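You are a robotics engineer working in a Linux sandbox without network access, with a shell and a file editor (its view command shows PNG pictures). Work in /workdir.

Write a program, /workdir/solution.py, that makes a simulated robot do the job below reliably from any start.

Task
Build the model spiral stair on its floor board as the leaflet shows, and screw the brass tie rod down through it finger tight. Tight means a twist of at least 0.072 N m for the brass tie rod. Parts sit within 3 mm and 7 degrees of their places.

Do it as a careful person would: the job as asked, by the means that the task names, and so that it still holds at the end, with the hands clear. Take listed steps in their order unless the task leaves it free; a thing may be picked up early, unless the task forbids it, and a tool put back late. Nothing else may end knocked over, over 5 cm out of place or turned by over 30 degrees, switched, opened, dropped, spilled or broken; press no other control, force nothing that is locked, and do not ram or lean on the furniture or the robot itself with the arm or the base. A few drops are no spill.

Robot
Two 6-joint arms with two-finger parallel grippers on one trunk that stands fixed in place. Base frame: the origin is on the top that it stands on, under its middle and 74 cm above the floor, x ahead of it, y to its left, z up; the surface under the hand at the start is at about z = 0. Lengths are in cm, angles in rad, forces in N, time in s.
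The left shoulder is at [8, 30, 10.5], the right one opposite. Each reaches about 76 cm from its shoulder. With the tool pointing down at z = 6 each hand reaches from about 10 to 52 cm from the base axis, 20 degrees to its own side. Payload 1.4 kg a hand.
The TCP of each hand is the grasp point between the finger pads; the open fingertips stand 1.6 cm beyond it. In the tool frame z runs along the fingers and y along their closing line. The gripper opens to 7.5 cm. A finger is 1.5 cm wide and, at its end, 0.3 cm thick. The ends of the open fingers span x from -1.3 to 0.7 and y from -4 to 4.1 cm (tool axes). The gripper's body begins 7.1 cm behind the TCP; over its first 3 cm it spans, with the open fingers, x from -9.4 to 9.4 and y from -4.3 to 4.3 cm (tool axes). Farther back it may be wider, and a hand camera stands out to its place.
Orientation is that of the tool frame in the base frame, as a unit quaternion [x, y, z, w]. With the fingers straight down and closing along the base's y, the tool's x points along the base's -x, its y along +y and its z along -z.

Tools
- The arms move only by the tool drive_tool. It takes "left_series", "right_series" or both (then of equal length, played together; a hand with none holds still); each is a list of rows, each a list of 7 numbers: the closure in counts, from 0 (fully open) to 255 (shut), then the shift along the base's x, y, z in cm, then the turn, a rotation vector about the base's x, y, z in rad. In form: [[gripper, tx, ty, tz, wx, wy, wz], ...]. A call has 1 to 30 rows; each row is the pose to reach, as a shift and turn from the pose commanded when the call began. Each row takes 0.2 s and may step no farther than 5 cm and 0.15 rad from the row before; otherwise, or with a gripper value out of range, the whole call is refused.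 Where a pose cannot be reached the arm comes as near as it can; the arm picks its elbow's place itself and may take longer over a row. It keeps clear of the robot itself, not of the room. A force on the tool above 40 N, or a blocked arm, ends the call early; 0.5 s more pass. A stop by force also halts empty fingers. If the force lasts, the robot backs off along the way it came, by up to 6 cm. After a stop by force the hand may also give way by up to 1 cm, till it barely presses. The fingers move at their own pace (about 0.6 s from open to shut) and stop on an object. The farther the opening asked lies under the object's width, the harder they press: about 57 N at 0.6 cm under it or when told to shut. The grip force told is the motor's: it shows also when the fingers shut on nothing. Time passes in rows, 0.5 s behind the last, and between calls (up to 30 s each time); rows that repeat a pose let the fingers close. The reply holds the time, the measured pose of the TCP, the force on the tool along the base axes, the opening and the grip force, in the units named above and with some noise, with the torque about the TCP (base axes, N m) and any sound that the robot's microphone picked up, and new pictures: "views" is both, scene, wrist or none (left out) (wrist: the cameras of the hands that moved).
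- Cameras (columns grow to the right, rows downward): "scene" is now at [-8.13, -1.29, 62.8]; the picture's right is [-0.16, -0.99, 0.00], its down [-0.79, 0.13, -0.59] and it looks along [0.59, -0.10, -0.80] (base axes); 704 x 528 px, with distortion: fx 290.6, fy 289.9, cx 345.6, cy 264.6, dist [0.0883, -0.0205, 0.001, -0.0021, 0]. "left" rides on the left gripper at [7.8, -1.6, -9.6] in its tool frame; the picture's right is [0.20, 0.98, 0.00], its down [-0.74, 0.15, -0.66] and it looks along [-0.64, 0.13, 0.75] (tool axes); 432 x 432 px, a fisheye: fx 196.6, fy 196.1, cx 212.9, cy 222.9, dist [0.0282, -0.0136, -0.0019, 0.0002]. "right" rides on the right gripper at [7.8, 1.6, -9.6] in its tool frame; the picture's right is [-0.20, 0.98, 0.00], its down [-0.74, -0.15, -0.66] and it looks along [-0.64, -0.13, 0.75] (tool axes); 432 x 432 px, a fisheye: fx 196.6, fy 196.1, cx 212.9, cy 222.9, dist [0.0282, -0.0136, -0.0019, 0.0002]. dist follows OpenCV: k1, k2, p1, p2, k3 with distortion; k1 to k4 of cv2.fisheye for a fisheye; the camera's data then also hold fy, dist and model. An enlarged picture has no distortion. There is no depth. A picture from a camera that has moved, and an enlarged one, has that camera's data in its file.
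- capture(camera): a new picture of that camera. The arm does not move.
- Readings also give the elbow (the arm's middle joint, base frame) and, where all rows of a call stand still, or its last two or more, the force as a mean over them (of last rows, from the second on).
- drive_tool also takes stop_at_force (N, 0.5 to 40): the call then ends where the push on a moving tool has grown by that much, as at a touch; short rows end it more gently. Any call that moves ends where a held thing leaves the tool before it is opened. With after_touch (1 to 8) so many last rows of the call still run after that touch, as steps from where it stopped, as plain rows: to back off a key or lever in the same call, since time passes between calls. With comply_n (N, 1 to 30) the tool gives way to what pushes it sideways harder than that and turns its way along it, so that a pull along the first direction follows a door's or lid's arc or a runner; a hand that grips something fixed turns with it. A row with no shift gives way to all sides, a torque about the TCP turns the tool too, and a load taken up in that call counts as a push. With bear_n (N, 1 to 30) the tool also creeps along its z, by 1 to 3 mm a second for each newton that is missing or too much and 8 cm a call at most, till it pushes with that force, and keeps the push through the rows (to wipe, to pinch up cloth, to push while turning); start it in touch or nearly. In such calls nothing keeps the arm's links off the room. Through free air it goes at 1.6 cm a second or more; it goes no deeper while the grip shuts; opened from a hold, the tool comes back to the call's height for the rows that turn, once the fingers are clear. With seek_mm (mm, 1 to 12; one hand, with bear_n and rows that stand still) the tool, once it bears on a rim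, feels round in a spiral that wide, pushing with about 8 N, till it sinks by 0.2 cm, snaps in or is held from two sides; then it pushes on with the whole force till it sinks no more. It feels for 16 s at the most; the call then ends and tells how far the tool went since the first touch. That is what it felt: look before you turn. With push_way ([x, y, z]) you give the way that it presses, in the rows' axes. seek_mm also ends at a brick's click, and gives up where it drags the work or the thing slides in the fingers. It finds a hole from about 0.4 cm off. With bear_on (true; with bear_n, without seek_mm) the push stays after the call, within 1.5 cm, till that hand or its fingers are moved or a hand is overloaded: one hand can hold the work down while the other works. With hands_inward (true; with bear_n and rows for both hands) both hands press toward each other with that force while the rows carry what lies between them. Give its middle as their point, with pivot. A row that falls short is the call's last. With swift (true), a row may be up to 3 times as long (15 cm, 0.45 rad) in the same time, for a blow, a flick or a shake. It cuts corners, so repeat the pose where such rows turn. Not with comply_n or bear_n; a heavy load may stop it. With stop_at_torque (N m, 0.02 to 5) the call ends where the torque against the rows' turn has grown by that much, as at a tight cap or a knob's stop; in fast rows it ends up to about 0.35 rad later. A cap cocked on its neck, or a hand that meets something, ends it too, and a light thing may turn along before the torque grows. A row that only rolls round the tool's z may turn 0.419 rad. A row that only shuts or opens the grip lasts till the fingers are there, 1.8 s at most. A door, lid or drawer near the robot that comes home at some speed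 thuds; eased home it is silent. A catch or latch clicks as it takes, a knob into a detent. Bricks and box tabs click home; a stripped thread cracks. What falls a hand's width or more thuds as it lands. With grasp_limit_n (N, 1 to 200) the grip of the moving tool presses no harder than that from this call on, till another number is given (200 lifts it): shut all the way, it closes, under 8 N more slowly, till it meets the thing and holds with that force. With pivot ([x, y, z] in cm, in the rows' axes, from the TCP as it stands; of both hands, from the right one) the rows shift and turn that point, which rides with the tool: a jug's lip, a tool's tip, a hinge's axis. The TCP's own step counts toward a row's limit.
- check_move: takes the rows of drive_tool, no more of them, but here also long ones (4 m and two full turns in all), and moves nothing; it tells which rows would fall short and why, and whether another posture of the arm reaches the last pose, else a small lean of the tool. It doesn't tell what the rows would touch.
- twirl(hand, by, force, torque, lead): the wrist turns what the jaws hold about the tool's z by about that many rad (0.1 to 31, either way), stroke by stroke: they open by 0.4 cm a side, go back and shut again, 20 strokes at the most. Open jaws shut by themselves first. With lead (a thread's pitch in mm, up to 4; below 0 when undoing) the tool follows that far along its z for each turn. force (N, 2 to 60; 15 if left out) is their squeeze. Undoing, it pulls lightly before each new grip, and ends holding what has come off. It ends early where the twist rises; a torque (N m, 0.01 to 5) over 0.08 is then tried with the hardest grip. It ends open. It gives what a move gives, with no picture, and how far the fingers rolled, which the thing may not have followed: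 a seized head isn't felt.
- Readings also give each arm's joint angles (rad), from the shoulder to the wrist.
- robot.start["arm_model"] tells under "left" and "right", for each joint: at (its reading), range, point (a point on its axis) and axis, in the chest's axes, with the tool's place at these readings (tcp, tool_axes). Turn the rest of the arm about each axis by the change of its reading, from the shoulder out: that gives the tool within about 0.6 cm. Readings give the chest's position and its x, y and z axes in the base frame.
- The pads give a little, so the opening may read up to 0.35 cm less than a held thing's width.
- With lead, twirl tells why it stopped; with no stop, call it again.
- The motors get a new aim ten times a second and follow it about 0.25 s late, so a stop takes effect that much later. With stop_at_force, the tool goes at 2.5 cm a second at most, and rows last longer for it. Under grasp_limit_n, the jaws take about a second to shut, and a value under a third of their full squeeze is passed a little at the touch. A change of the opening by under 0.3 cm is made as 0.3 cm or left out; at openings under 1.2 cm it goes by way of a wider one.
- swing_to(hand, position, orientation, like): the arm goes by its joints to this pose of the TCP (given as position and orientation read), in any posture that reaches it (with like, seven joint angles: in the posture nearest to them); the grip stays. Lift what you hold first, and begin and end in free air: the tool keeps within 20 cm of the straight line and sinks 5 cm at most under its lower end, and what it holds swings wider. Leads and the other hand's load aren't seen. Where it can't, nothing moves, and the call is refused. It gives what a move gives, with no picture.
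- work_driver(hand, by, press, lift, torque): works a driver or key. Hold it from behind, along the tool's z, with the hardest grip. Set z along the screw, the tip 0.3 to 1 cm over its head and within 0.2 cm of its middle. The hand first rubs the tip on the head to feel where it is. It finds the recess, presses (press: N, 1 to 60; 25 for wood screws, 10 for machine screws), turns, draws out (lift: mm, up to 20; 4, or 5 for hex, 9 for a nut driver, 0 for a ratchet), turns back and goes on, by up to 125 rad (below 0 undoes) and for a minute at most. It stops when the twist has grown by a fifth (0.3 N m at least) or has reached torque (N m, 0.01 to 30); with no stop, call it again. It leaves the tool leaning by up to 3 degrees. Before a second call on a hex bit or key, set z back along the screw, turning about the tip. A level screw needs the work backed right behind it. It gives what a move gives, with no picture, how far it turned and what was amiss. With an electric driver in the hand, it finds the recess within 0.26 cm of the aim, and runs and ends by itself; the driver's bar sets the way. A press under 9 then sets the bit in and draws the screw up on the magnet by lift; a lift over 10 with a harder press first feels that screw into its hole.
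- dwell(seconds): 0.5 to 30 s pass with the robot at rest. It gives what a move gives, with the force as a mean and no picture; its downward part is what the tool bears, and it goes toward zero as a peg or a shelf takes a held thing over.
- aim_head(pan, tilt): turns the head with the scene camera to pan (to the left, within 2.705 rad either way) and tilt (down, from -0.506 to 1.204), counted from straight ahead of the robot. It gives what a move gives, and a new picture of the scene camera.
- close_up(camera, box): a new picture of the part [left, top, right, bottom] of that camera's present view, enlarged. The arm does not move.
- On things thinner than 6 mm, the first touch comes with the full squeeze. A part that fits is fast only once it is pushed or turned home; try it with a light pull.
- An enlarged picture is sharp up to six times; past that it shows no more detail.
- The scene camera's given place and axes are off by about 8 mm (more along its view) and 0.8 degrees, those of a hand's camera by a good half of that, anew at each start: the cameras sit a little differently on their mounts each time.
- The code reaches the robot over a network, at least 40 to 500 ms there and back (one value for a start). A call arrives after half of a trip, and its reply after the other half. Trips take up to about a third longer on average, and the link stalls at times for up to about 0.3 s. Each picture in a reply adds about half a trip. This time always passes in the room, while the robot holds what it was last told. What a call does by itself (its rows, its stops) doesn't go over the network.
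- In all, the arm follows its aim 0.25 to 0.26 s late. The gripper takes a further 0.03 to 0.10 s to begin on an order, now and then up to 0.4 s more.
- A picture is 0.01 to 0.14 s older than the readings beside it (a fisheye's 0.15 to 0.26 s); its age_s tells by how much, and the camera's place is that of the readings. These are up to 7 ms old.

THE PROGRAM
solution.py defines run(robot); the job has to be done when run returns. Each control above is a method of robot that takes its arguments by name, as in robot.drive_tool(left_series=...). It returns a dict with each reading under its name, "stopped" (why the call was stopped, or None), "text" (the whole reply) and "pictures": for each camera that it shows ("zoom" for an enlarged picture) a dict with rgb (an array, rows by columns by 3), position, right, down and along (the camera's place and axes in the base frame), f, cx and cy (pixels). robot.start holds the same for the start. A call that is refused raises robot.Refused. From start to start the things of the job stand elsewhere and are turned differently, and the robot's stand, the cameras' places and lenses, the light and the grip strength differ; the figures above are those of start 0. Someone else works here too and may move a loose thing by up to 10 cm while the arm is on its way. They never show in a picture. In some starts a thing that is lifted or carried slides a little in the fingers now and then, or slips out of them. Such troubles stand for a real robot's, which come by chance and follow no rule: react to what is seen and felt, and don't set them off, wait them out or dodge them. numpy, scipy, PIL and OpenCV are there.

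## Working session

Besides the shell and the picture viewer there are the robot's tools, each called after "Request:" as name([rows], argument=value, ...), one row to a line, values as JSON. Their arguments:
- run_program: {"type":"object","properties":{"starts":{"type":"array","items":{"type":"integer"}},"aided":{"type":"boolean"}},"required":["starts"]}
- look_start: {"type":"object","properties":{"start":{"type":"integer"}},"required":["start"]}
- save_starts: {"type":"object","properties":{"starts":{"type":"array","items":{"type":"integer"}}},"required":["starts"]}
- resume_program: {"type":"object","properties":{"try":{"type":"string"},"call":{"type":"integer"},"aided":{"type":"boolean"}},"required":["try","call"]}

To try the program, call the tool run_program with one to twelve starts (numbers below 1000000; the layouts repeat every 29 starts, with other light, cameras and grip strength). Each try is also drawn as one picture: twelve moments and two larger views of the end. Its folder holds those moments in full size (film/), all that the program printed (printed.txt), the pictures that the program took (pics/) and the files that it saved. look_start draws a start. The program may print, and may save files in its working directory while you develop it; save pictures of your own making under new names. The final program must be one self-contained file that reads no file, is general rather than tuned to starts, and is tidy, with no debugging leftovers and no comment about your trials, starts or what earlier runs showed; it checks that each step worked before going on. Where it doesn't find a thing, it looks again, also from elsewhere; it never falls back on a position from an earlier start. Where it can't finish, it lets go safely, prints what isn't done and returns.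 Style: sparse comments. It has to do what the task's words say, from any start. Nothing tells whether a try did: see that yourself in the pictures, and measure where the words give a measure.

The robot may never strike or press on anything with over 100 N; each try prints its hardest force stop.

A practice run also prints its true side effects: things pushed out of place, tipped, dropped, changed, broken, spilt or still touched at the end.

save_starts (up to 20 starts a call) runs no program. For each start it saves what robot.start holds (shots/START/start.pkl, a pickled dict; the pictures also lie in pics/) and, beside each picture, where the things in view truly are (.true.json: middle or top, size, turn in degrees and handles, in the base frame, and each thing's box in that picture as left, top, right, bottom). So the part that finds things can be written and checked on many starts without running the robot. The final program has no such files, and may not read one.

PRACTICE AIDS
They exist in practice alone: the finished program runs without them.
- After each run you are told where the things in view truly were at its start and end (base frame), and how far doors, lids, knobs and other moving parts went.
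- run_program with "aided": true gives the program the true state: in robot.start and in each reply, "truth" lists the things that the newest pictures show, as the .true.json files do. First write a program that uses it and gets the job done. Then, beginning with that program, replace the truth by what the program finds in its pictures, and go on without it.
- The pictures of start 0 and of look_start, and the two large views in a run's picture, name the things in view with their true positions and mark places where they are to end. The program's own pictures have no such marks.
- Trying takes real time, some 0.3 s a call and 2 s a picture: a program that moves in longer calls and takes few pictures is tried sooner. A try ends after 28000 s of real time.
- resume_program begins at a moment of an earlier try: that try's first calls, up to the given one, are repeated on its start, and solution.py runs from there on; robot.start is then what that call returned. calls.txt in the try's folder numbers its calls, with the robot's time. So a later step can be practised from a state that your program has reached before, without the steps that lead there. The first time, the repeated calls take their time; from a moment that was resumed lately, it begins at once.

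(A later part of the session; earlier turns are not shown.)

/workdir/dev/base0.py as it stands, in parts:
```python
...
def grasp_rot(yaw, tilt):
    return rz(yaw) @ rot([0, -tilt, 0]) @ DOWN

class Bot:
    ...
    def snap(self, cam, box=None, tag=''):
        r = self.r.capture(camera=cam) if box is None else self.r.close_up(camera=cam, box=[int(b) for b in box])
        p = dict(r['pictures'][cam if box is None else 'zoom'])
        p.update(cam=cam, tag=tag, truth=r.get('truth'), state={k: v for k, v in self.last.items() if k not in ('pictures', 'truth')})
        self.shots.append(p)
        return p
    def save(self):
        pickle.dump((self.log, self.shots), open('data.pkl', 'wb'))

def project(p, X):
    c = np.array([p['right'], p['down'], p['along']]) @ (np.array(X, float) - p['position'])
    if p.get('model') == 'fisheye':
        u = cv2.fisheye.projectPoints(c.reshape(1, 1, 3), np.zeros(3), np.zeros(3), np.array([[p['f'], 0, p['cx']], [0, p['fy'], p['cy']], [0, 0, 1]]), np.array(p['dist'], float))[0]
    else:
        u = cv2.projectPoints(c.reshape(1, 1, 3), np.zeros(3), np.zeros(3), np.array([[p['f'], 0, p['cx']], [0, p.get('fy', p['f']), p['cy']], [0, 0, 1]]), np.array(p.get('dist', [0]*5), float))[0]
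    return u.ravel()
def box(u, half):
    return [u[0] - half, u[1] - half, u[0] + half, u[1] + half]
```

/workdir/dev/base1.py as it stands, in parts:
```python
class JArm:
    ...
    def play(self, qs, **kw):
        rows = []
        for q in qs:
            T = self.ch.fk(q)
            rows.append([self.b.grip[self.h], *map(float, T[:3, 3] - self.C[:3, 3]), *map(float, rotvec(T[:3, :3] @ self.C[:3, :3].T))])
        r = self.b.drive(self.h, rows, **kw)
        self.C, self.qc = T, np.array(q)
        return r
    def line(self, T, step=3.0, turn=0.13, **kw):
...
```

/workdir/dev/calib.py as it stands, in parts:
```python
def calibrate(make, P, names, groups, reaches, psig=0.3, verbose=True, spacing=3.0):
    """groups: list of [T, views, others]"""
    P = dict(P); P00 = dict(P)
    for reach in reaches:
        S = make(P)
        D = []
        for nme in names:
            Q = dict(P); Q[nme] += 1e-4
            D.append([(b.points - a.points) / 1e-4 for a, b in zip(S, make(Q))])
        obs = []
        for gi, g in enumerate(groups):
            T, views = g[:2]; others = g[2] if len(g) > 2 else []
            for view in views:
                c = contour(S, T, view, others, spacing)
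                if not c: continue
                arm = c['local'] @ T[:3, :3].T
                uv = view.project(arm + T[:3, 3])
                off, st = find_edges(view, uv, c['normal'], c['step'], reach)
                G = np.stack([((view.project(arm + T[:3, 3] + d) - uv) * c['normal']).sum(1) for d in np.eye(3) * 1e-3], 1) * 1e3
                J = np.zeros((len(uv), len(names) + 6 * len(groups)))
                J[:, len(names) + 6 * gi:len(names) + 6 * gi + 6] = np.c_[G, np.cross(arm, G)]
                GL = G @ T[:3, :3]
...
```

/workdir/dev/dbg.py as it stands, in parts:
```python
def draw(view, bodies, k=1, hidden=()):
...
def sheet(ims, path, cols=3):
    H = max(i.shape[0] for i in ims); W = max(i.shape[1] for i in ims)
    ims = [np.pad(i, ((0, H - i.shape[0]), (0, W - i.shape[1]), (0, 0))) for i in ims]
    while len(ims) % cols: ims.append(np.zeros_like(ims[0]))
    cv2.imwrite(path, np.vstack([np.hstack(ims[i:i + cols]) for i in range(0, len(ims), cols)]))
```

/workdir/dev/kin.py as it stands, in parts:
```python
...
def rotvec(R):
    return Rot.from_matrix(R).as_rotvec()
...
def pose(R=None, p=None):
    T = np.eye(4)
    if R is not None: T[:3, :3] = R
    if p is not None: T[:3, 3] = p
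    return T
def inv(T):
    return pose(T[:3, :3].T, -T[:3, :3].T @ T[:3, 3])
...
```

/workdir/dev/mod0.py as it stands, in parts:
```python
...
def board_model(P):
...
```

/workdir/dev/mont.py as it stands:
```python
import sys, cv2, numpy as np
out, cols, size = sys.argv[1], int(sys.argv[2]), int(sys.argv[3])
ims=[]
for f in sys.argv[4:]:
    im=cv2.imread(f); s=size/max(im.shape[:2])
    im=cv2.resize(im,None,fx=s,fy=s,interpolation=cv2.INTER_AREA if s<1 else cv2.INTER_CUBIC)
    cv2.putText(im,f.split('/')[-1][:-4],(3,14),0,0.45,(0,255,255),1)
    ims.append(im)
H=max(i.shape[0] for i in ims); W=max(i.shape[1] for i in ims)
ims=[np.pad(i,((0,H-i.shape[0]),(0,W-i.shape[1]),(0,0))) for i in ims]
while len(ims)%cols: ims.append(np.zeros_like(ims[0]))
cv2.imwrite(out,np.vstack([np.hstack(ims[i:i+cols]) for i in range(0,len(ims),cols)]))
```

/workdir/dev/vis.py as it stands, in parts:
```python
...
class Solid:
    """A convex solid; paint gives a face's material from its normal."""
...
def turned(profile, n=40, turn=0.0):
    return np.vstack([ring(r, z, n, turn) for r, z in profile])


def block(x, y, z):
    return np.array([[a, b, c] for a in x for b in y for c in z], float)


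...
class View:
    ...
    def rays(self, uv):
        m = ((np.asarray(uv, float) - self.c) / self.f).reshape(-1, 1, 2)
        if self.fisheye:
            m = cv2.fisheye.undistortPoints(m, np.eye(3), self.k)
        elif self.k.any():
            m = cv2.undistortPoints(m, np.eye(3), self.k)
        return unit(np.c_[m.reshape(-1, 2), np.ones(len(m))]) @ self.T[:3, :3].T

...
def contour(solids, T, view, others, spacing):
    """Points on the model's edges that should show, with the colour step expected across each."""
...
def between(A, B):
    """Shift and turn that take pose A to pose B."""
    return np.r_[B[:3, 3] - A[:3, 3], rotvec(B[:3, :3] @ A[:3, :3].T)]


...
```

View /workdir/pics/a.png

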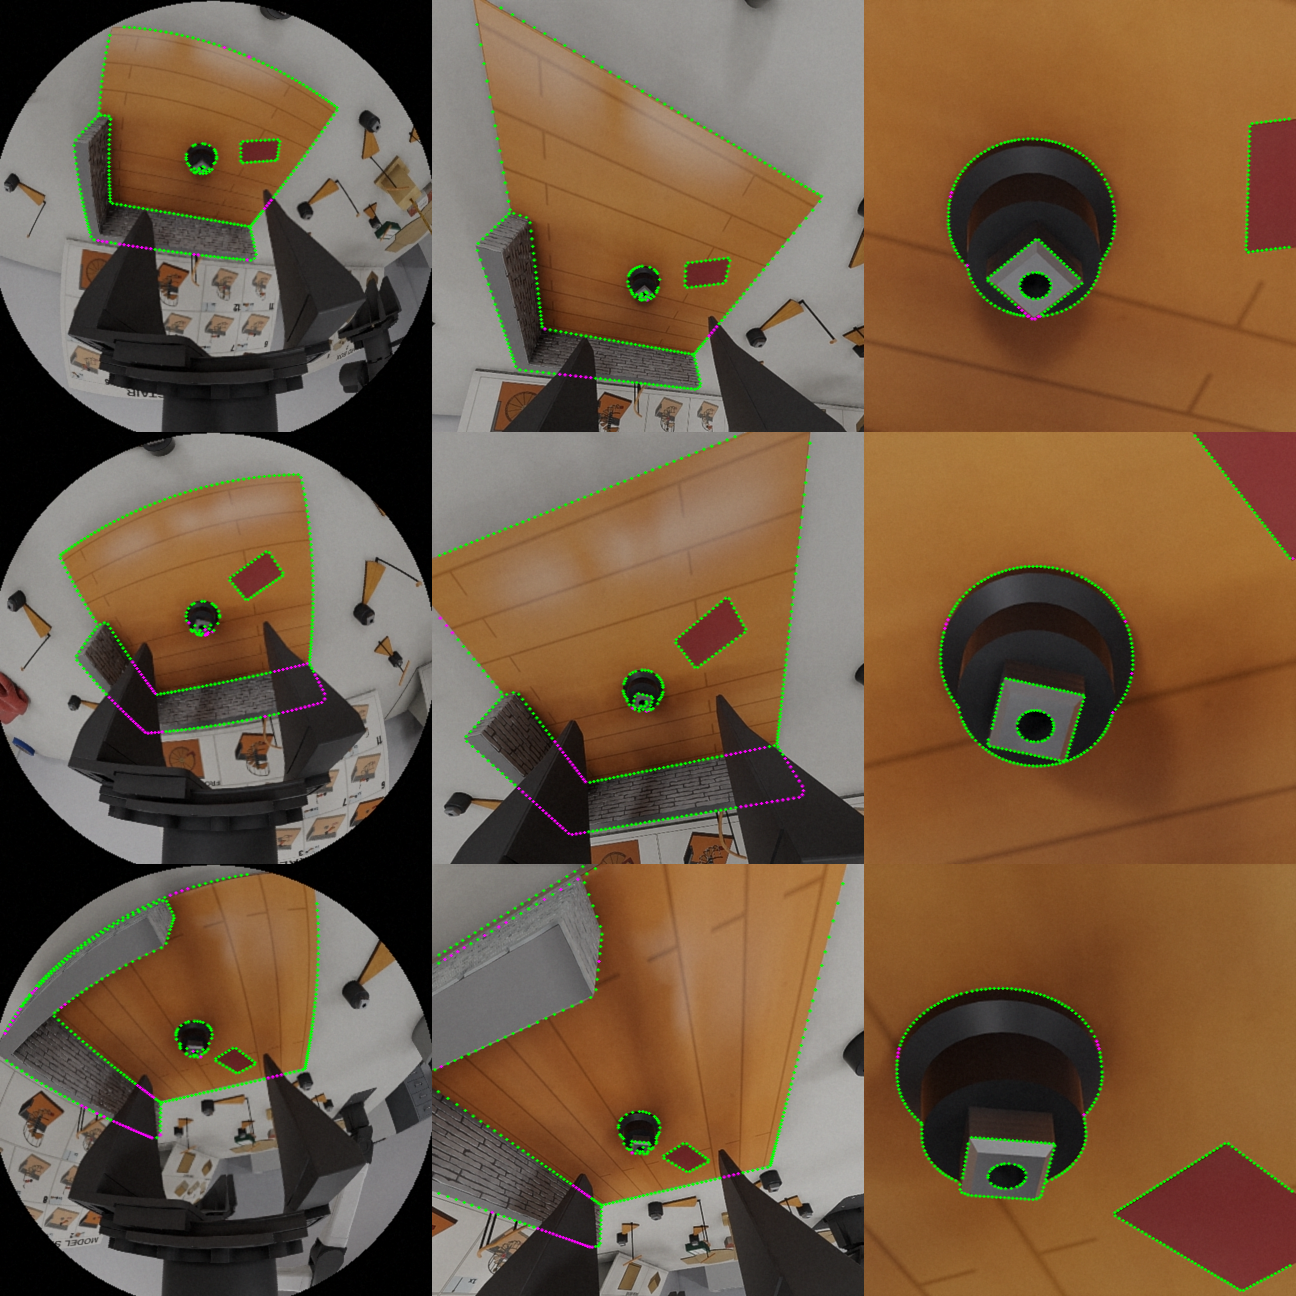

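```bash
cd /workdir/dev; cat > exp3.py <<'EOF'
def run(robot):
    b = Bot(robot)
    a = JArm(b, 'right'); L = JArm(b, 'left')
    t0=time.time()
    try:
        h = 'left'
        L.line(pose(grasp_rot(-0.6, 0.35), [42, 22, 16]))
        for yaw, tilt, pos in [(-0.8, 0.35, [44, 4, 12]), (-1.6, 0.3, [45, 4, 11]), (-0.3, 0.4, [47, 1, 10])]:
            try: L.line(pose(grasp_rot(yaw, tilt), pos))
            except AssertionError as e: print('no', e); continue
            p = b.snap(h, None, 'landing')
            b.snap(h, box(project(p, [47, -1.9, 2.5]), 75), 'landing')
        L.line(pose(grasp_rot(-0.6, 0.35), [42, 22, 16]))
        h = 'right'
        a.line(pose(grasp_rot(0.6, 0.35), [32, -22, 14]))
        a.line(pose(grasp_rot(1.0, 0.4), [47, -4, 13]))
        p = b.snap(h, None, 'landing')
        b.snap(h, box(project(p, [47, -1.9, 2.5]), 75), 'landing')
        a.line(pose(grasp_rot(0.6, 0.35), [32, -22, 14]))
        a.line(pose(grasp_rot(-0.6, 0.0), [24, -42, 12]))
        a.line(pose(grasp_rot(-0.6, 0.0), [24, -42, 5]))
        for g in [0, 85, 150, 187, 255]:
            b.grip[h] = g
            a.play([a.qc] * 5)
            print(g, b.last['right_finger_gap'])
            b.snap(h, None, 'fingers')
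            b.snap(h, [120, 165, 290, 335], 'fingers')
        b.snap(h, [175, 165, 247, 237], 'tips')
        b.grip[h] = 150
        a.line(pose(grasp_rot(-0.6, 0.0), [24, -42, 14]))
        a.line(pose(grasp_rot(0.6, 0.2), [32, -22, 16]))
        a.line(pose(grasp_rot(0.0, 0.35), [30, -5, 18]))
        L.line(pose(grasp_rot(-0.8, 0.6), [42, 18, 25]))
        p = b.snap('scene', None, 'gripper')
        b.snap('scene', box(project(p, [30, -5, 22]), 58), 'gripper')
        a.line(pose(grasp_rot(1.5, 0.35), [30, -8, 18]))
        b.snap('scene', box(project(p, [30, -10, 22]), 58), 'gripper')
        b.snap('left', None, 'gripper')
    finally:
        b.save()
        print('real', time.time()-t0)
EOF
cat kin.py base0.py base1.py exp3.py > ../solution.py; cat > an5.py <<'EOF'
import pickle, time
for f in ['kin','head','vis','mod0','dbg','calib']: exec(open(f+'.py').read())
np.set_printoptions(precision=3,suppress=True,linewidth=220)
log,s5=pickle.load(open('/workdir/runs/005_start0/data.pkl','rb'))
P,_,Tb=pickle.load(open('P2.pkl','rb'))
B=board_model(P); T=Tb[0]
Ts=[]
for i in range(12):
    v=View(s5[i]); T,a,n=fit(B,T,[v],reaches=(10,5,3,2,2),spacing=2)
    Ts.append(T); d=between(Ts[0],T)
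    print(i,round(a,2),n,d[:3],np.degrees(d[3:]),s5[i]['state']['right_joint angles'])
EOF
python3 an5.py
```

```text
0 0.87 483 [0. 0. 0.] [0. 0. 0.] [0.696, 0.124, 0.0, 1.756, 0.918, 1.606, 0.093]
1 0.88 494 [ 0.038 -0.049  0.05 ] [-0.05  -0.095 -0.078] [0.7, 0.129, 0.0, 1.758, 0.92, 1.607, 0.094]
2 0.9 508 [ 0.017 -0.005  0.04 ] [-0.01  -0.017 -0.005] [0.702, 0.133, 0.0, 1.758, 0.925, 1.611, 0.098]
3 0.88 496 [ 0.003 -0.019  0.034] [-0.05  -0.096 -0.008] [0.7, 0.126, 0.0, 1.763, 0.922, 1.607, 0.094]
4 0.86 483 [-0.047  0.026  0.004] [-0.079 -0.041  0.032] [0.698, 0.124, 0.0, 1.761, 0.915, 1.606, 0.091]
5 0.86 473 [-0.053 -0.008  0.006] [-0.023  0.002 -0.027] [0.695, 0.119, 0.0, 1.759, 0.913, 1.604, 0.089]
6 0.9 496 [-0.015 -0.043 -0.02 ] [-0.049 -0.037 -0.014] [0.695, 0.122, 0.0, 1.749, 0.915, 1.602, 0.087]
7 0.89 488 [ 0.005 -0.081 -0.014] [-0.008  0.004 -0.091] [0.691, 0.117, 0.0, 1.754, 0.908, 1.599, 0.086]
8 0.86 483 [-0.002 -0.016  0.019] [-0.015 -0.04   0.012] [0.698, 0.133, 0.0, 1.749, 0.929, 1.607, 0.094]
9 0.95 540 [-0.074  0.102  0.018] [-0.037 -0.136  0.18 ] [0.702, 0.129, 0.0, 1.77, 0.909, 1.606, 0.093]
10 0.93 629 [0.044 0.198 0.175] [0.547 0.1   0.361] [0.719, 0.213, 0.0, 1.754, 0.958, 1.635, 0.131]
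11 0.92 625 [-0.086  0.281  0.129] [0.286 0.041 0.484] [0.716, 0.187, 0.0, 1.801, 0.899, 1.618, 0.106]
```

Request:
run_program(starts=[0], aided=true)

```text
start 0: the program ran to its end; ended at 65 s after 43 calls; force stops 0; side effects: none; picture: runs/006_start0/film.png
truly, at the start (base frame, cm): stair floor board middle [32.5, -8.0, 3.2], turned -90.0 degrees; stair tread middle [44.3, 15.2, 3.3], turned -130.0 degrees; stair tread middle [15.7, -24.9, 3.3], turned -155.0 degrees; stair tread middle [34.1, 8.7, 3.3], turned 165.0 degrees; stair tread middle [23.8, 8.8, 3.3], turned 57.0 degrees; stair tread middle [17.0, 18.1, 3.3], turned -55.0 degrees; stair tread middle [42.8, -29.6, 3.3], turned 51.0 degrees; stair tread middle [17.2, -9.2, 3.3], turned -127.0 degrees; stair tread middle [26.7, -26.8, 3.3], turned 8.0 degrees; stair tread middle [33.4, 23.6, 3.3], turned -114.0 degrees; stair landing middle [47.1, -1.9, 3.4], turned -101.0 degrees; brass tie rod middle [25.4, 19.1, 9.6], turned 90.0 degrees; fire log pack middle [35.0, 35.0, 0.9], turned -82.0 degrees; brick panel pack middle [24.5, 35.0, 0.8], turned -10.0 degrees; brown card box right lid wing middle [32.5, 45.9, 0.2], turned to 0.0 degrees (shut 90.0, open 0.0); brown card box right back ear middle [23.8, 44.8, 0.2], turned to 0.0 degrees (shut 90.0, open 0.0)
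truly, at the end (base frame, cm): stair floor board middle [32.5, -8.0, 3.2], turned -90.0 degrees; stair tread middle [44.3, 15.2, 3.3], turned -130.0 degrees; stair tread middle [15.7, -24.9, 3.3], turned -155.0 degrees; stair tread middle [34.1, 8.7, 3.3], turned 165.0 degrees; stair tread middle [23.8, 8.8, 3.3], turned 57.0 degrees; stair tread middle [17.0, 18.1, 3.3], turned -55.0 degrees; stair tread middle [42.8, -29.6, 3.3], turned 51.0 degrees; stair tread middle [17.2, -9.2, 3.3], turned -127.0 degrees; stair tread middle [26.7, -26.8, 3.3], turned 8.0 degrees; stair tread middle [33.4, 23.6, 3.3], turned -114.0 degrees; stair landing middle [47.1, -1.9, 3.4], turned -101.0 degrees; brass tie rod middle [25.4, 19.1, 9.6], turned 90.0 degrees; fire log pack middle [35.0, 35.0, 0.9], turned -82.0 degrees; brick panel pack middle [24.5, 35.0, 0.8], turned -10.0 degrees; leaflet middle [62.9, -4.7, 13.3], turned -90.0 degrees; brown card box right lid wing middle [32.5, 45.9, 0.2], turned to 0.0 degrees (shut 90.0, open 0.0)
truly, parts that move: brown card box right lid wing turns from 90 (shut) to 0 (open) degrees: 0 at the start, 0 to 0 on the way, 0 at the end; brown card box right back ear turns from 90 (shut) to 0 (open) degrees: 0 at the start, 0 to 0 on the way, 0 at the end
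0 7.5
85 5.0
150 3.1
187 1.99
255 0.0
real 46.9730179309845
```

```bash
cd /workdir/dev; P=../runs/006_start0/pics; ls $P | grep png | tr '\n' ' '; Z=($(ls $P/*zoom.png)); python3 mont.py ../pics/a.png 3 432 ${Z[0]} ${Z[1]} ${Z[2]} ${Z[3]} ${Z[4]} ${Z[5]} ${Z[6]} ${Z[8]} ${Z[9]}; python3 mont.py ../pics/b.png 2 704 ${Z[10]} ${Z[11]}
```

```text
000_left.png 000_right.png 000_scene.png 003_left.png 005_zoom.png 007_left.png 008_zoom.png 011_left.png 012_zoom.png 017_right.png 018_zoom.png 025_right.png 026_zoom.png 028_right.png 029_zoom.png 032_right.png 033_zoom.png 035_right.png 036_zoom.png 039_right.png 040_zoom.png 041_zoom.png 047_scene.png 048_zoom.png 050_zoom.png 051_left.png 
```

View /workdir/pics/a.png

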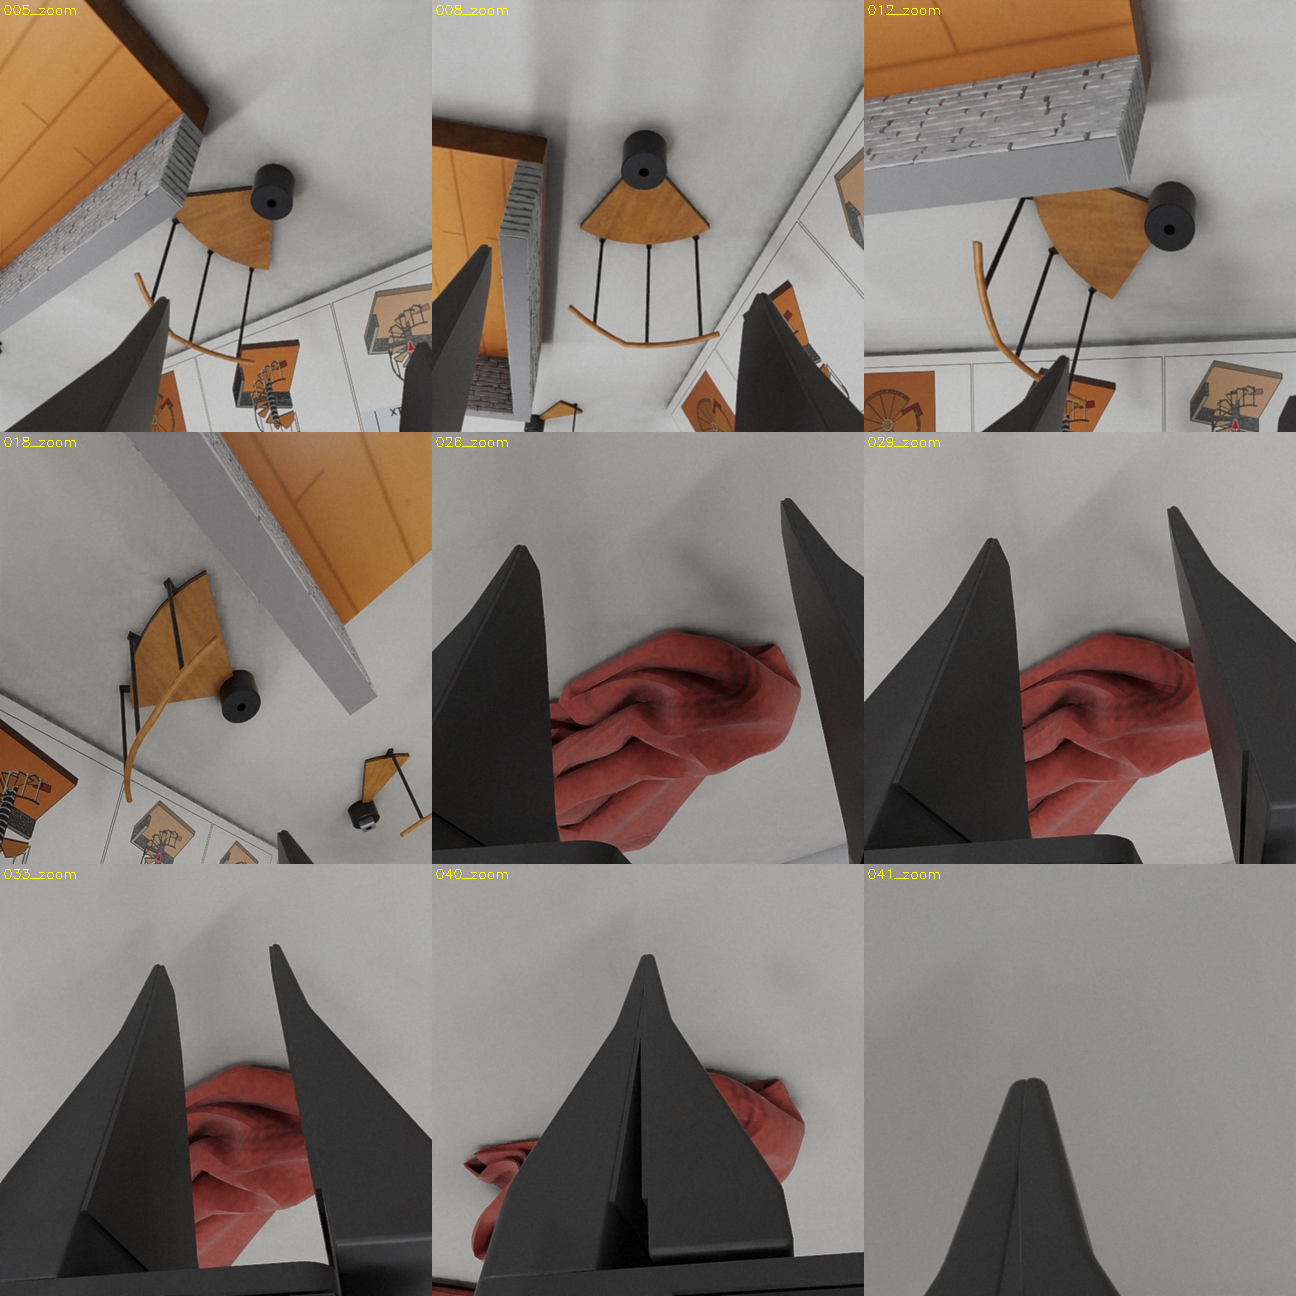

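View /workdir/pics/b.png

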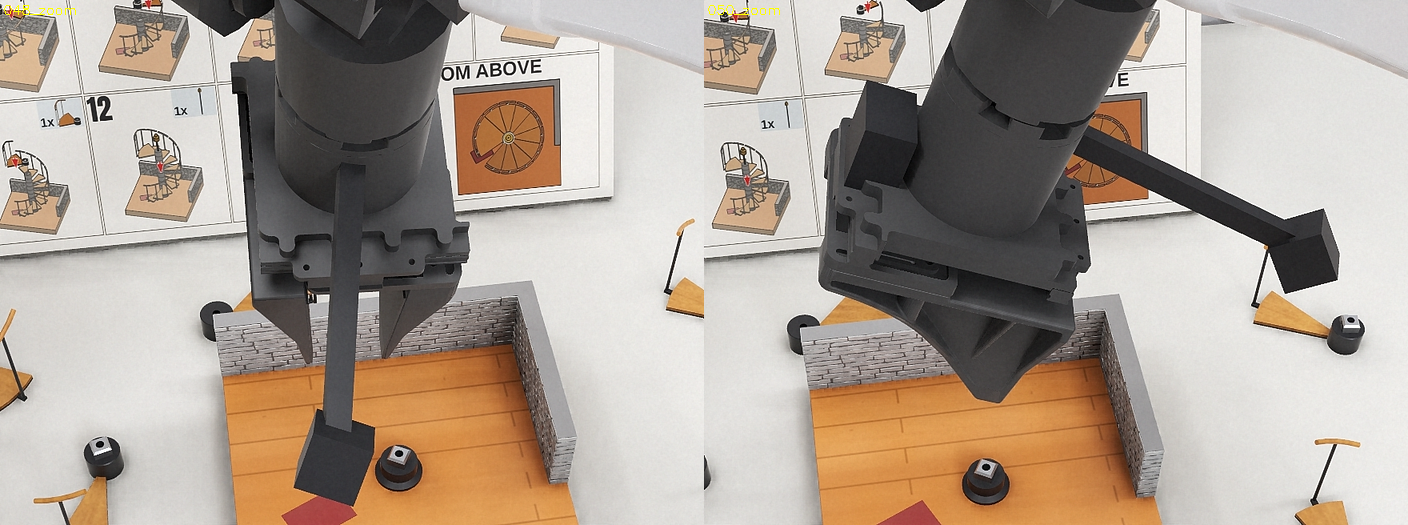

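```bash
cd /workdir/dev; cat > an6.py <<'EOF'
import pickle, time
for f in ['kin','head','vis','mod0','dbg','calib']: exec(open(f+'.py').read())
np.set_printoptions(precision=2,suppress=True,linewidth=220)
log,s6=pickle.load(open('/workdir/runs/006_start0/data.pkl','rb'))
print([(i,s['tag']) for i,s in enumerate(s6)])
def tcp(s,h): return pose(Rot.from_quat(s['state'][h+'_orientation']).as_matrix(),s['state'][h+'_position'])
V={g:View(s6[i]) for g,i in [(7.5,9),(5.0,11),(3.1,13),(1.99,15),(0,17)]}
Tt=tcp(s6[9],'right')
for v,i in zip(V.values(),(9,11,13,15,17)): v.T=inv(tcp(s6[i],'right'))@v.T
print(V[0].T)
def tri(obs):
    # obs: gap, sign, uv ; unknown point at y0 + sign*gap/2
    A=np.zeros((3,3)); b=np.zeros(3)
    for g,s,uv in obs:
        r=V[g].rays([uv])[0]; M=np.eye(3)-np.outer(r,r)
        A+=M; b+=M@(V[g].eye-[0,s*g/2,0])
    return np.linalg.solve(A,b)
print('left tip',tri([(7.5,-1,(90,113)),(5.0,-1,(129,107)),(3.1,-1,(159,101)),(0,-1,(213,91))]))
print('right tip',tri([(7.5,1,(355,67)),(5.0,1,(308,75)),(3.1,1,(275,80)),(0,1,(218,90))]))
print('left back corner',tri([(7.5,-1,(107,137)),(5.0,-1,(145,132)),(3.1,-1,(174,127))]))
print('left back low',tri([(7.5,-1,(127,408)),(5.0,-1,(166,405)),(3.1,-1,(197,403))]))
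print('left front knee',tri([(5.0,-1,(34,352)),(3.1,-1,(85,347)),(0,-1,(180,335))]))
print('right front knee',tri([(5.0,1,(383,318)),(3.1,1,(319,324)),(0,1,(214,335))]))
print('left outer knee',tri([(7.5,-1,(41,180)),(5.0,-1,(87,172)),(3.1,-1,(120,167)),(0,-1,(183,162))]))
print('right outer knee',tri([(7.5,1,(397,131)),(5.0,1,(348,138)),(3.1,1,(308,143)),(0,1,(238,155))]))
ims=[draw(View(s6[i]),[]) for i in (8,10,12,14,16,15)]
sheet(ims,'../pics/a.png')
EOF
python3 an6.py
```

```text
[(0, 'landing'), (1, 'landing'), (2, 'landing'), (3, 'landing'), (4, 'landing'), (5, 'landing'), (6, 'landing'), (7, 'landing'), (8, 'fingers'), (9, 'fingers'), (10, 'fingers'), (11, 'fingers'), (12, 'fingers'), (13, 'fingers'), (14, 'fingers'), (15, 'fingers'), (16, 'fingers'), (17, 'fingers'), (18, 'tips'), (19, 'gripper'), (20, 'gripper'), (21, 'gripper'), (22, 'gripper')]
[[-0.2  -0.74 -0.64  7.83]
 [ 0.98 -0.15 -0.13  1.67]
 [ 0.   -0.66  0.75 -9.66]
 [ 0.    0.    0.    1.  ]]
left tip [ 1.43 -0.42  0.07]
right tip [ 1.48 -0.23  0.02]
left back corner [ 0.3  -0.38  0.23]
left back low [-5.61 -0.84 -5.49]
left front knee [ 1.58 -0.56 -6.79]
right front knee [ 1.65  0.02 -6.82]
left outer knee [ 1.29 -1.09 -2.38]
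right outer knee [ 1.08  0.31 -2.31]
```

View /workdir/pics/a.png

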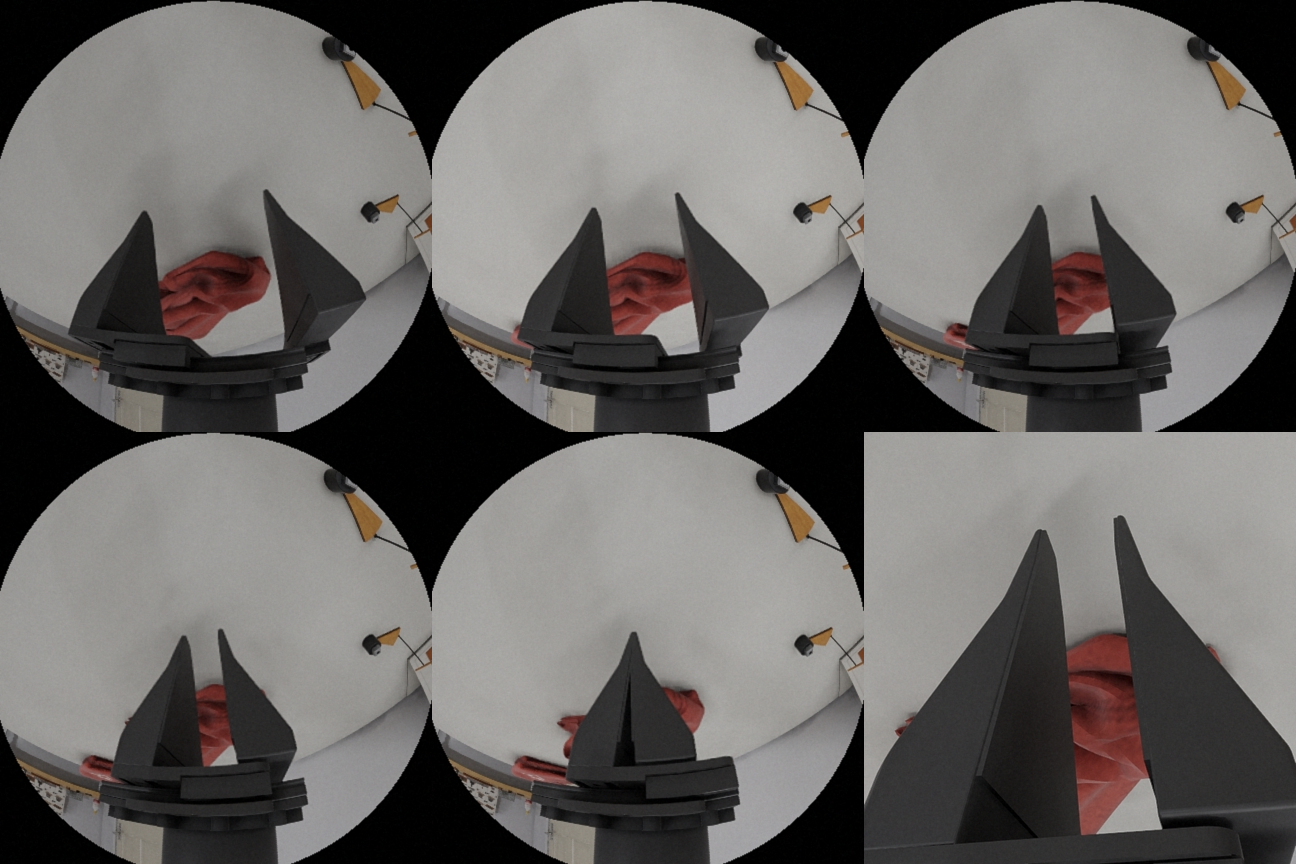

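```bash
cd /workdir/dev; cat > an7.py <<'EOF'
import pickle, time
for f in ['kin','head','vis','mod0','dbg','calib']: exec(open(f+'.py').read())
np.set_printoptions(precision=2,suppress=True,linewidth=220)
ims=[]
for h in ('left','right'):
  for i in range(12):
    s=pickle.load(open(f'/workdir/shots/{i}/start.pkl','rb'))
    v=View(s['pictures'][h]); 
    ims.append(cv2.resize(v.rgb[130:340,60:380,::-1].astype(np.uint8),None,fx=0.75,fy=0.75,interpolation=cv2.INTER_AREA))
sheet(ims,'../pics/a.png',6)
EOF
python3 an7.py
```

```text
(no output)
```

View /workdir/pics/a.png

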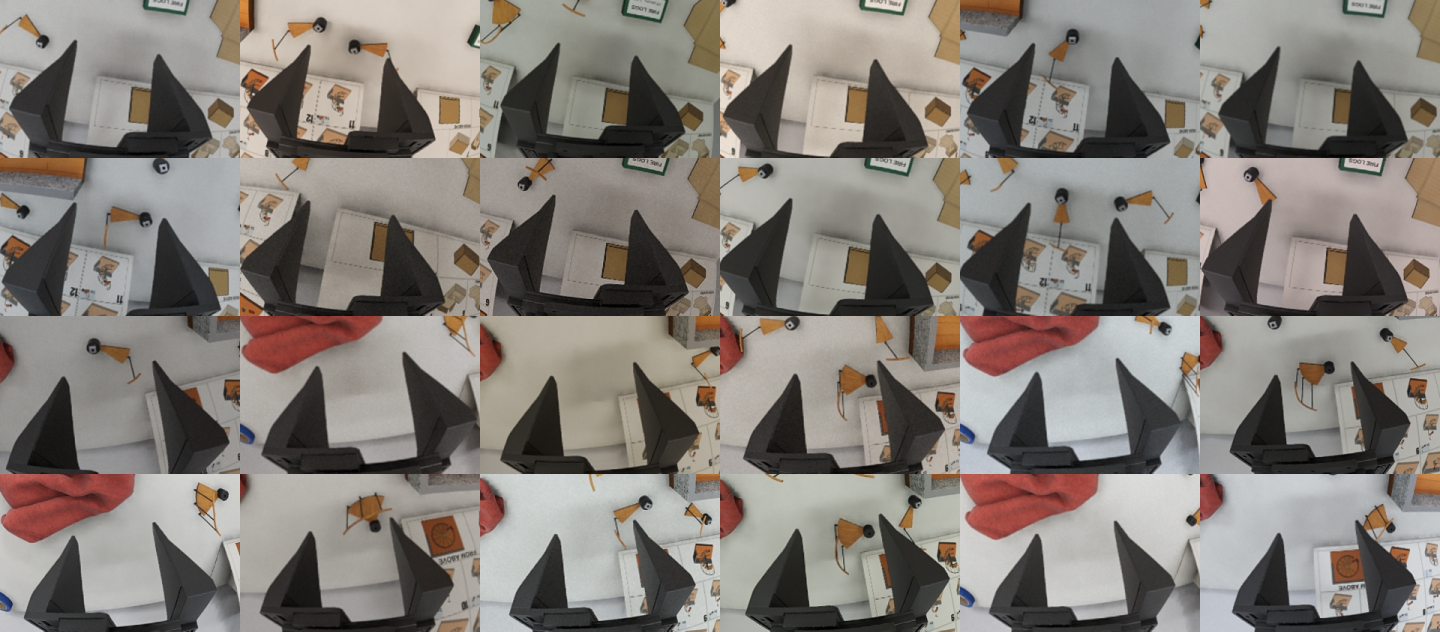

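```bash
cd /workdir/dev; python3 - <<'EOF'
s=open('calib.py').read()
a=s.index("        S = make(P)"); e=s.index("        obs = []")
s=s[:a]+'''        cache = {}
        def models(view):
            key = getattr(view, 'gap', None)
            if key not in cache:
                mk = (lambda Q: make(Q)) if key is None else (lambda Q: make(Q, key))
                S = mk(P); D = []
                for nme in names:
                    Q = dict(P); Q[nme] += 1e-4
                    D.append([(b.points - a.points) / 1e-4 for a, b in zip(S, mk(Q))])
                cache[key] = S, D
            return cache[key]
'''+s[e:]
s=s.replace("                c = contour(S, T, view, others, spacing)","                S, D = models(view)\n                c = contour(S, T, view, others, spacing)")
open('calib.py','w').write(s)
EOF
cat > mod1.py <<'EOF'
F0=dict(xa=0.4,za=1.6,ta=0.15,xb=-0.7,zb=1.6,xc=0.5,yc=0.7,zc=-0.8,xe=0.6,ye=0.29,oe=2.6,ze=-4.5,og=2.8,xf=-7.5,yf=0.5,zf=-4.8,ya=0.0,yb=0.0,k=1.0)
def finger_model(P,gap):
    S=[]
    t=(P['zc']-P['zb'])/(P['zf']-P['zb']); xd=P['xb']+t*(P['xf']-P['xb']); yd=P['yb']+t*(P['yf']-P['yb'])
    yi=P['ya']+(P['ye']-P['ya'])*(P['zc']-P['za'])/(P['ze']-P['za'])
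    mid=[[P['xc'],yi,P['zc']],[P['xc'],P['yc'],P['zc']],[xd,yd,P['zc']],[xd,yd+0.4,P['zc']]]
    tip=[[P['xa'],P['ya'],P['za']],[P['xa'],P['ta'],P['za']],[P['xb'],P['yb'],P['zb']],[P['xb'],P['ta'],P['zb']]]
    low=[[P['xe'],P['ye'],P['ze']],[P['xe'],P['oe'],P['ze']],[P['xf'],P['yf'],P['zf']],[P['xf'],2.5,P['zf']],
         [P['xe'],P['ye'],-7],[P['xe'],P['og'],-7],[-8.5,P['yf'],-7],[-8.5,P['og'],-7]]
    for s in (-1,1):
        for pts in (tip+mid,mid+low):
            S.append(Solid((np.array(pts)+[0,P['k']*gap/2,0])*[1,s,1],HAND))
    S.append(Solid(block([-9.4,0.7],[-4.5,4.5],[-10,-6.3]),HAND,outline=False))
    S.append(Solid(turned([(2.9,-22),(2.9,-10)],12)+[-4.4,0,0],HAND,outline=False))
    return S
EOF
cat > an8.py <<'EOF'
import pickle, time
for f in ['kin','head','vis','mod0','mod1','dbg','calib']: exec(open(f+'.py').read())
np.set_printoptions(precision=2,suppress=True,linewidth=220)
log,s6=pickle.load(open('/workdir/runs/006_start0/data.pkl','rb'))
def tcp(s,h): return pose(Rot.from_quat(s[h+'_orientation']).as_matrix(),s[h+'_position'])
vs=[]
for i in range(8,19):
    v=View(s6[i]); v.T=inv(tcp(s6[i]['state'],'right'))@v.T; v.gap=s6[i]['state']['right_finger_gap']; vs.append(v)
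for v in vs: v.T=vs[0].T
g=[[pose(None,[1.0,-0.3,-1.5]),vs]]
names='ta xb zb xc yc zc ye oe ze og xf yf yb'.split()
P=calibrate(finger_model,F0,names,g,(12,8,6,4,3,3,2,2),psig=0.3)
print(g[0][0][:3,3],np.degrees(rotvec(g[0][0][:3,:3])))
G=[]
for h in ('left','right'):
  for i in range(12):
    s=pickle.load(open(f'/workdir/shots/{i}/start.pkl','rb'))
    v=View(s['pictures'][h]); v.T=inv(tcp(s,h))@v.T; v.gap=7.5
    T,a,n=fit(finger_model(P,7.5),np.eye(4),[v],reaches=(16,12,8,5,3,2),sigma=(1,1,1,.01,.01,.01),spacing=2)
    print(h,i,round(a,2),n,T[:3,3],np.degrees(rotvec(T[:3,:3])), 'cam',T[:3,3]@v.T[:3,:3])
    G.append([T,[v]])
print(np.mean([x[0][:3,3] for x in G],0))
ims=[draw(vs[i],[(finger_model(P,vs[i].gap),g[0][0])]) for i in (0,1,7,9,10)]+[draw(G[6][1][0],[(finger_model(P,7.5),G[6][0])])]
sheet(ims,'../pics/a.png')
pickle.dump((P,g[0][0],[x[0] for x in G]),open('F1.pkl','wb'))
EOF
python3 an8.py
```

```text
reach 12 inl 0.574 mad 0.722
reach 8 inl 0.65 mad 0.641
reach 6 inl 0.686 mad 0.634
reach 4 inl 0.686 mad 0.579
reach 3 inl 0.693 mad 0.54
reach 3 inl 0.691 mad 0.518
reach 2 inl 0.69 mad 0.449
reach 2 inl 0.69 mad 0.44
ta=0.170(±0.003), xb=-0.738(±0.038), zb=1.459(±0.043), xc=0.513(±0.012), yc=0.627(±0.005), zc=-0.951(±0.032), ye=0.285(±0.009), oe=2.315(±0.011), ze=-4.889(±0.036), og=2.275(±0.019), xf=-7.164(±0.057), yf=0.470(±0.011), yb=-0.146(±0.009)
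[ 1.05 -0.29 -1.67] [0.55 2.38 1.2 ]
left 0 0.8 220 [ 0.47  0.12 -0.38] [ 0.19  0.6  -0.35] cam [ 0.21 -0.08 -0.57]
left 1 0.78 200 [-0.2  -0.74  0.07] [-0.12  0.83 -0.14] cam [-0.76 -0.02  0.08]
left 2 0.81 206 [-0.16  0.35  0.38] [ 0.21  0.66 -0.52] cam [ 0.31 -0.08  0.44]
left 3 0.85 241 [ 0.21 -0.26 -0.82] [ 0.05  0.91 -0.29] cam [-0.21  0.34 -0.79]
left 4 0.81 228 [ 0.35 -0.08 -0.6 ] [ 0.11  1.   -0.3 ] cam [-0.01  0.13 -0.68]
left 5 0.81 220 [ 0.05  0.5  -0.29] [ 0.02  0.8  -0.45] cam [ 0.5   0.23 -0.18]
left 6 0.79 241 [ 1.02  0.3  -1.49] [-0.18  0.8  -0.34] cam [ 0.5   0.27 -1.74]
left 7 0.79 221 [ 0.5  -0.47 -0.55] [-0.1   0.85 -0.14] cam [-0.36 -0.08 -0.8 ]
left 8 0.82 217 [ 0.88 -0.13  0.09] [-0.2   0.84 -0.03] cam [ 0.05 -0.73 -0.52]
left 9 0.79 234 [ 0.82 -0.07 -1.  ] [-0.6   0.95 -0.21] cam [ 0.1   0.04 -1.29]
left 10 0.82 238 [ 0.57 -0.49 -1.14] [-0.23  0.9  -0.31] cam [-0.36  0.26 -1.29]
left 11 0.79 218 [ 0.48 -0.19 -0.58] [-0.05  0.67 -0.23] cam [-0.09 -0.01 -0.77]
right 0 0.77 243 [ 0.97 -0.37 -1.63] [0.23 0.65 0.45] cam [-0.56  0.41 -1.81]
right 1 0.81 230 [ 0.97  0.63 -0.59] [-0.15  1.01  0.36] cam [ 0.42 -0.43 -1.15]
right 2 0.71 194 [ 0.08 -0.28 -0.37] [ 0.42  0.77 -0.01] cam [-0.29  0.23 -0.29]
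right 3 0.78 218 [ 0.27  0.25 -0.54] [-0.07  0.82  0.5 ] cam [ 0.19  0.12 -0.62]
right 4 0.79 208 [ 0.08  0.19 -0.07] [-0.02  0.81  0.25] cam [ 0.17 -0.05 -0.13]
right 5 0.76 192 [-0.58 -0.3   0.61] [0.09 0.69 0.06] cam [-0.18  0.07  0.87]
right 6 0.77 208 [-0.08 -0.26 -0.36] [0.43 0.68 0.42] cam [-0.24  0.33 -0.18]
right 7 0.72 196 [ 0.26 -0.48 -0.27] [-0.03  0.53  0.21] cam [-0.52  0.05 -0.31]
right 8 0.72 187 [-0.18 -0.09 -0.09] [ 0.13  0.61 -0.02] cam [-0.05  0.21  0.06]
right 9 0.79 217 [ 0.57  0.49 -0.33] [0.58 0.95 0.13] cam [ 0.37 -0.28 -0.68]
right 10 0.8 211 [-0.38 -0.04 -0.02] [0.02 0.85 0.35] cam [0.04 0.3  0.24]
right 11 0.79 203 [-0.34  0.16  0.18] [0.08 0.7  0.24] cam [0.23 0.11 0.33]
[ 0.28 -0.05 -0.41]
```

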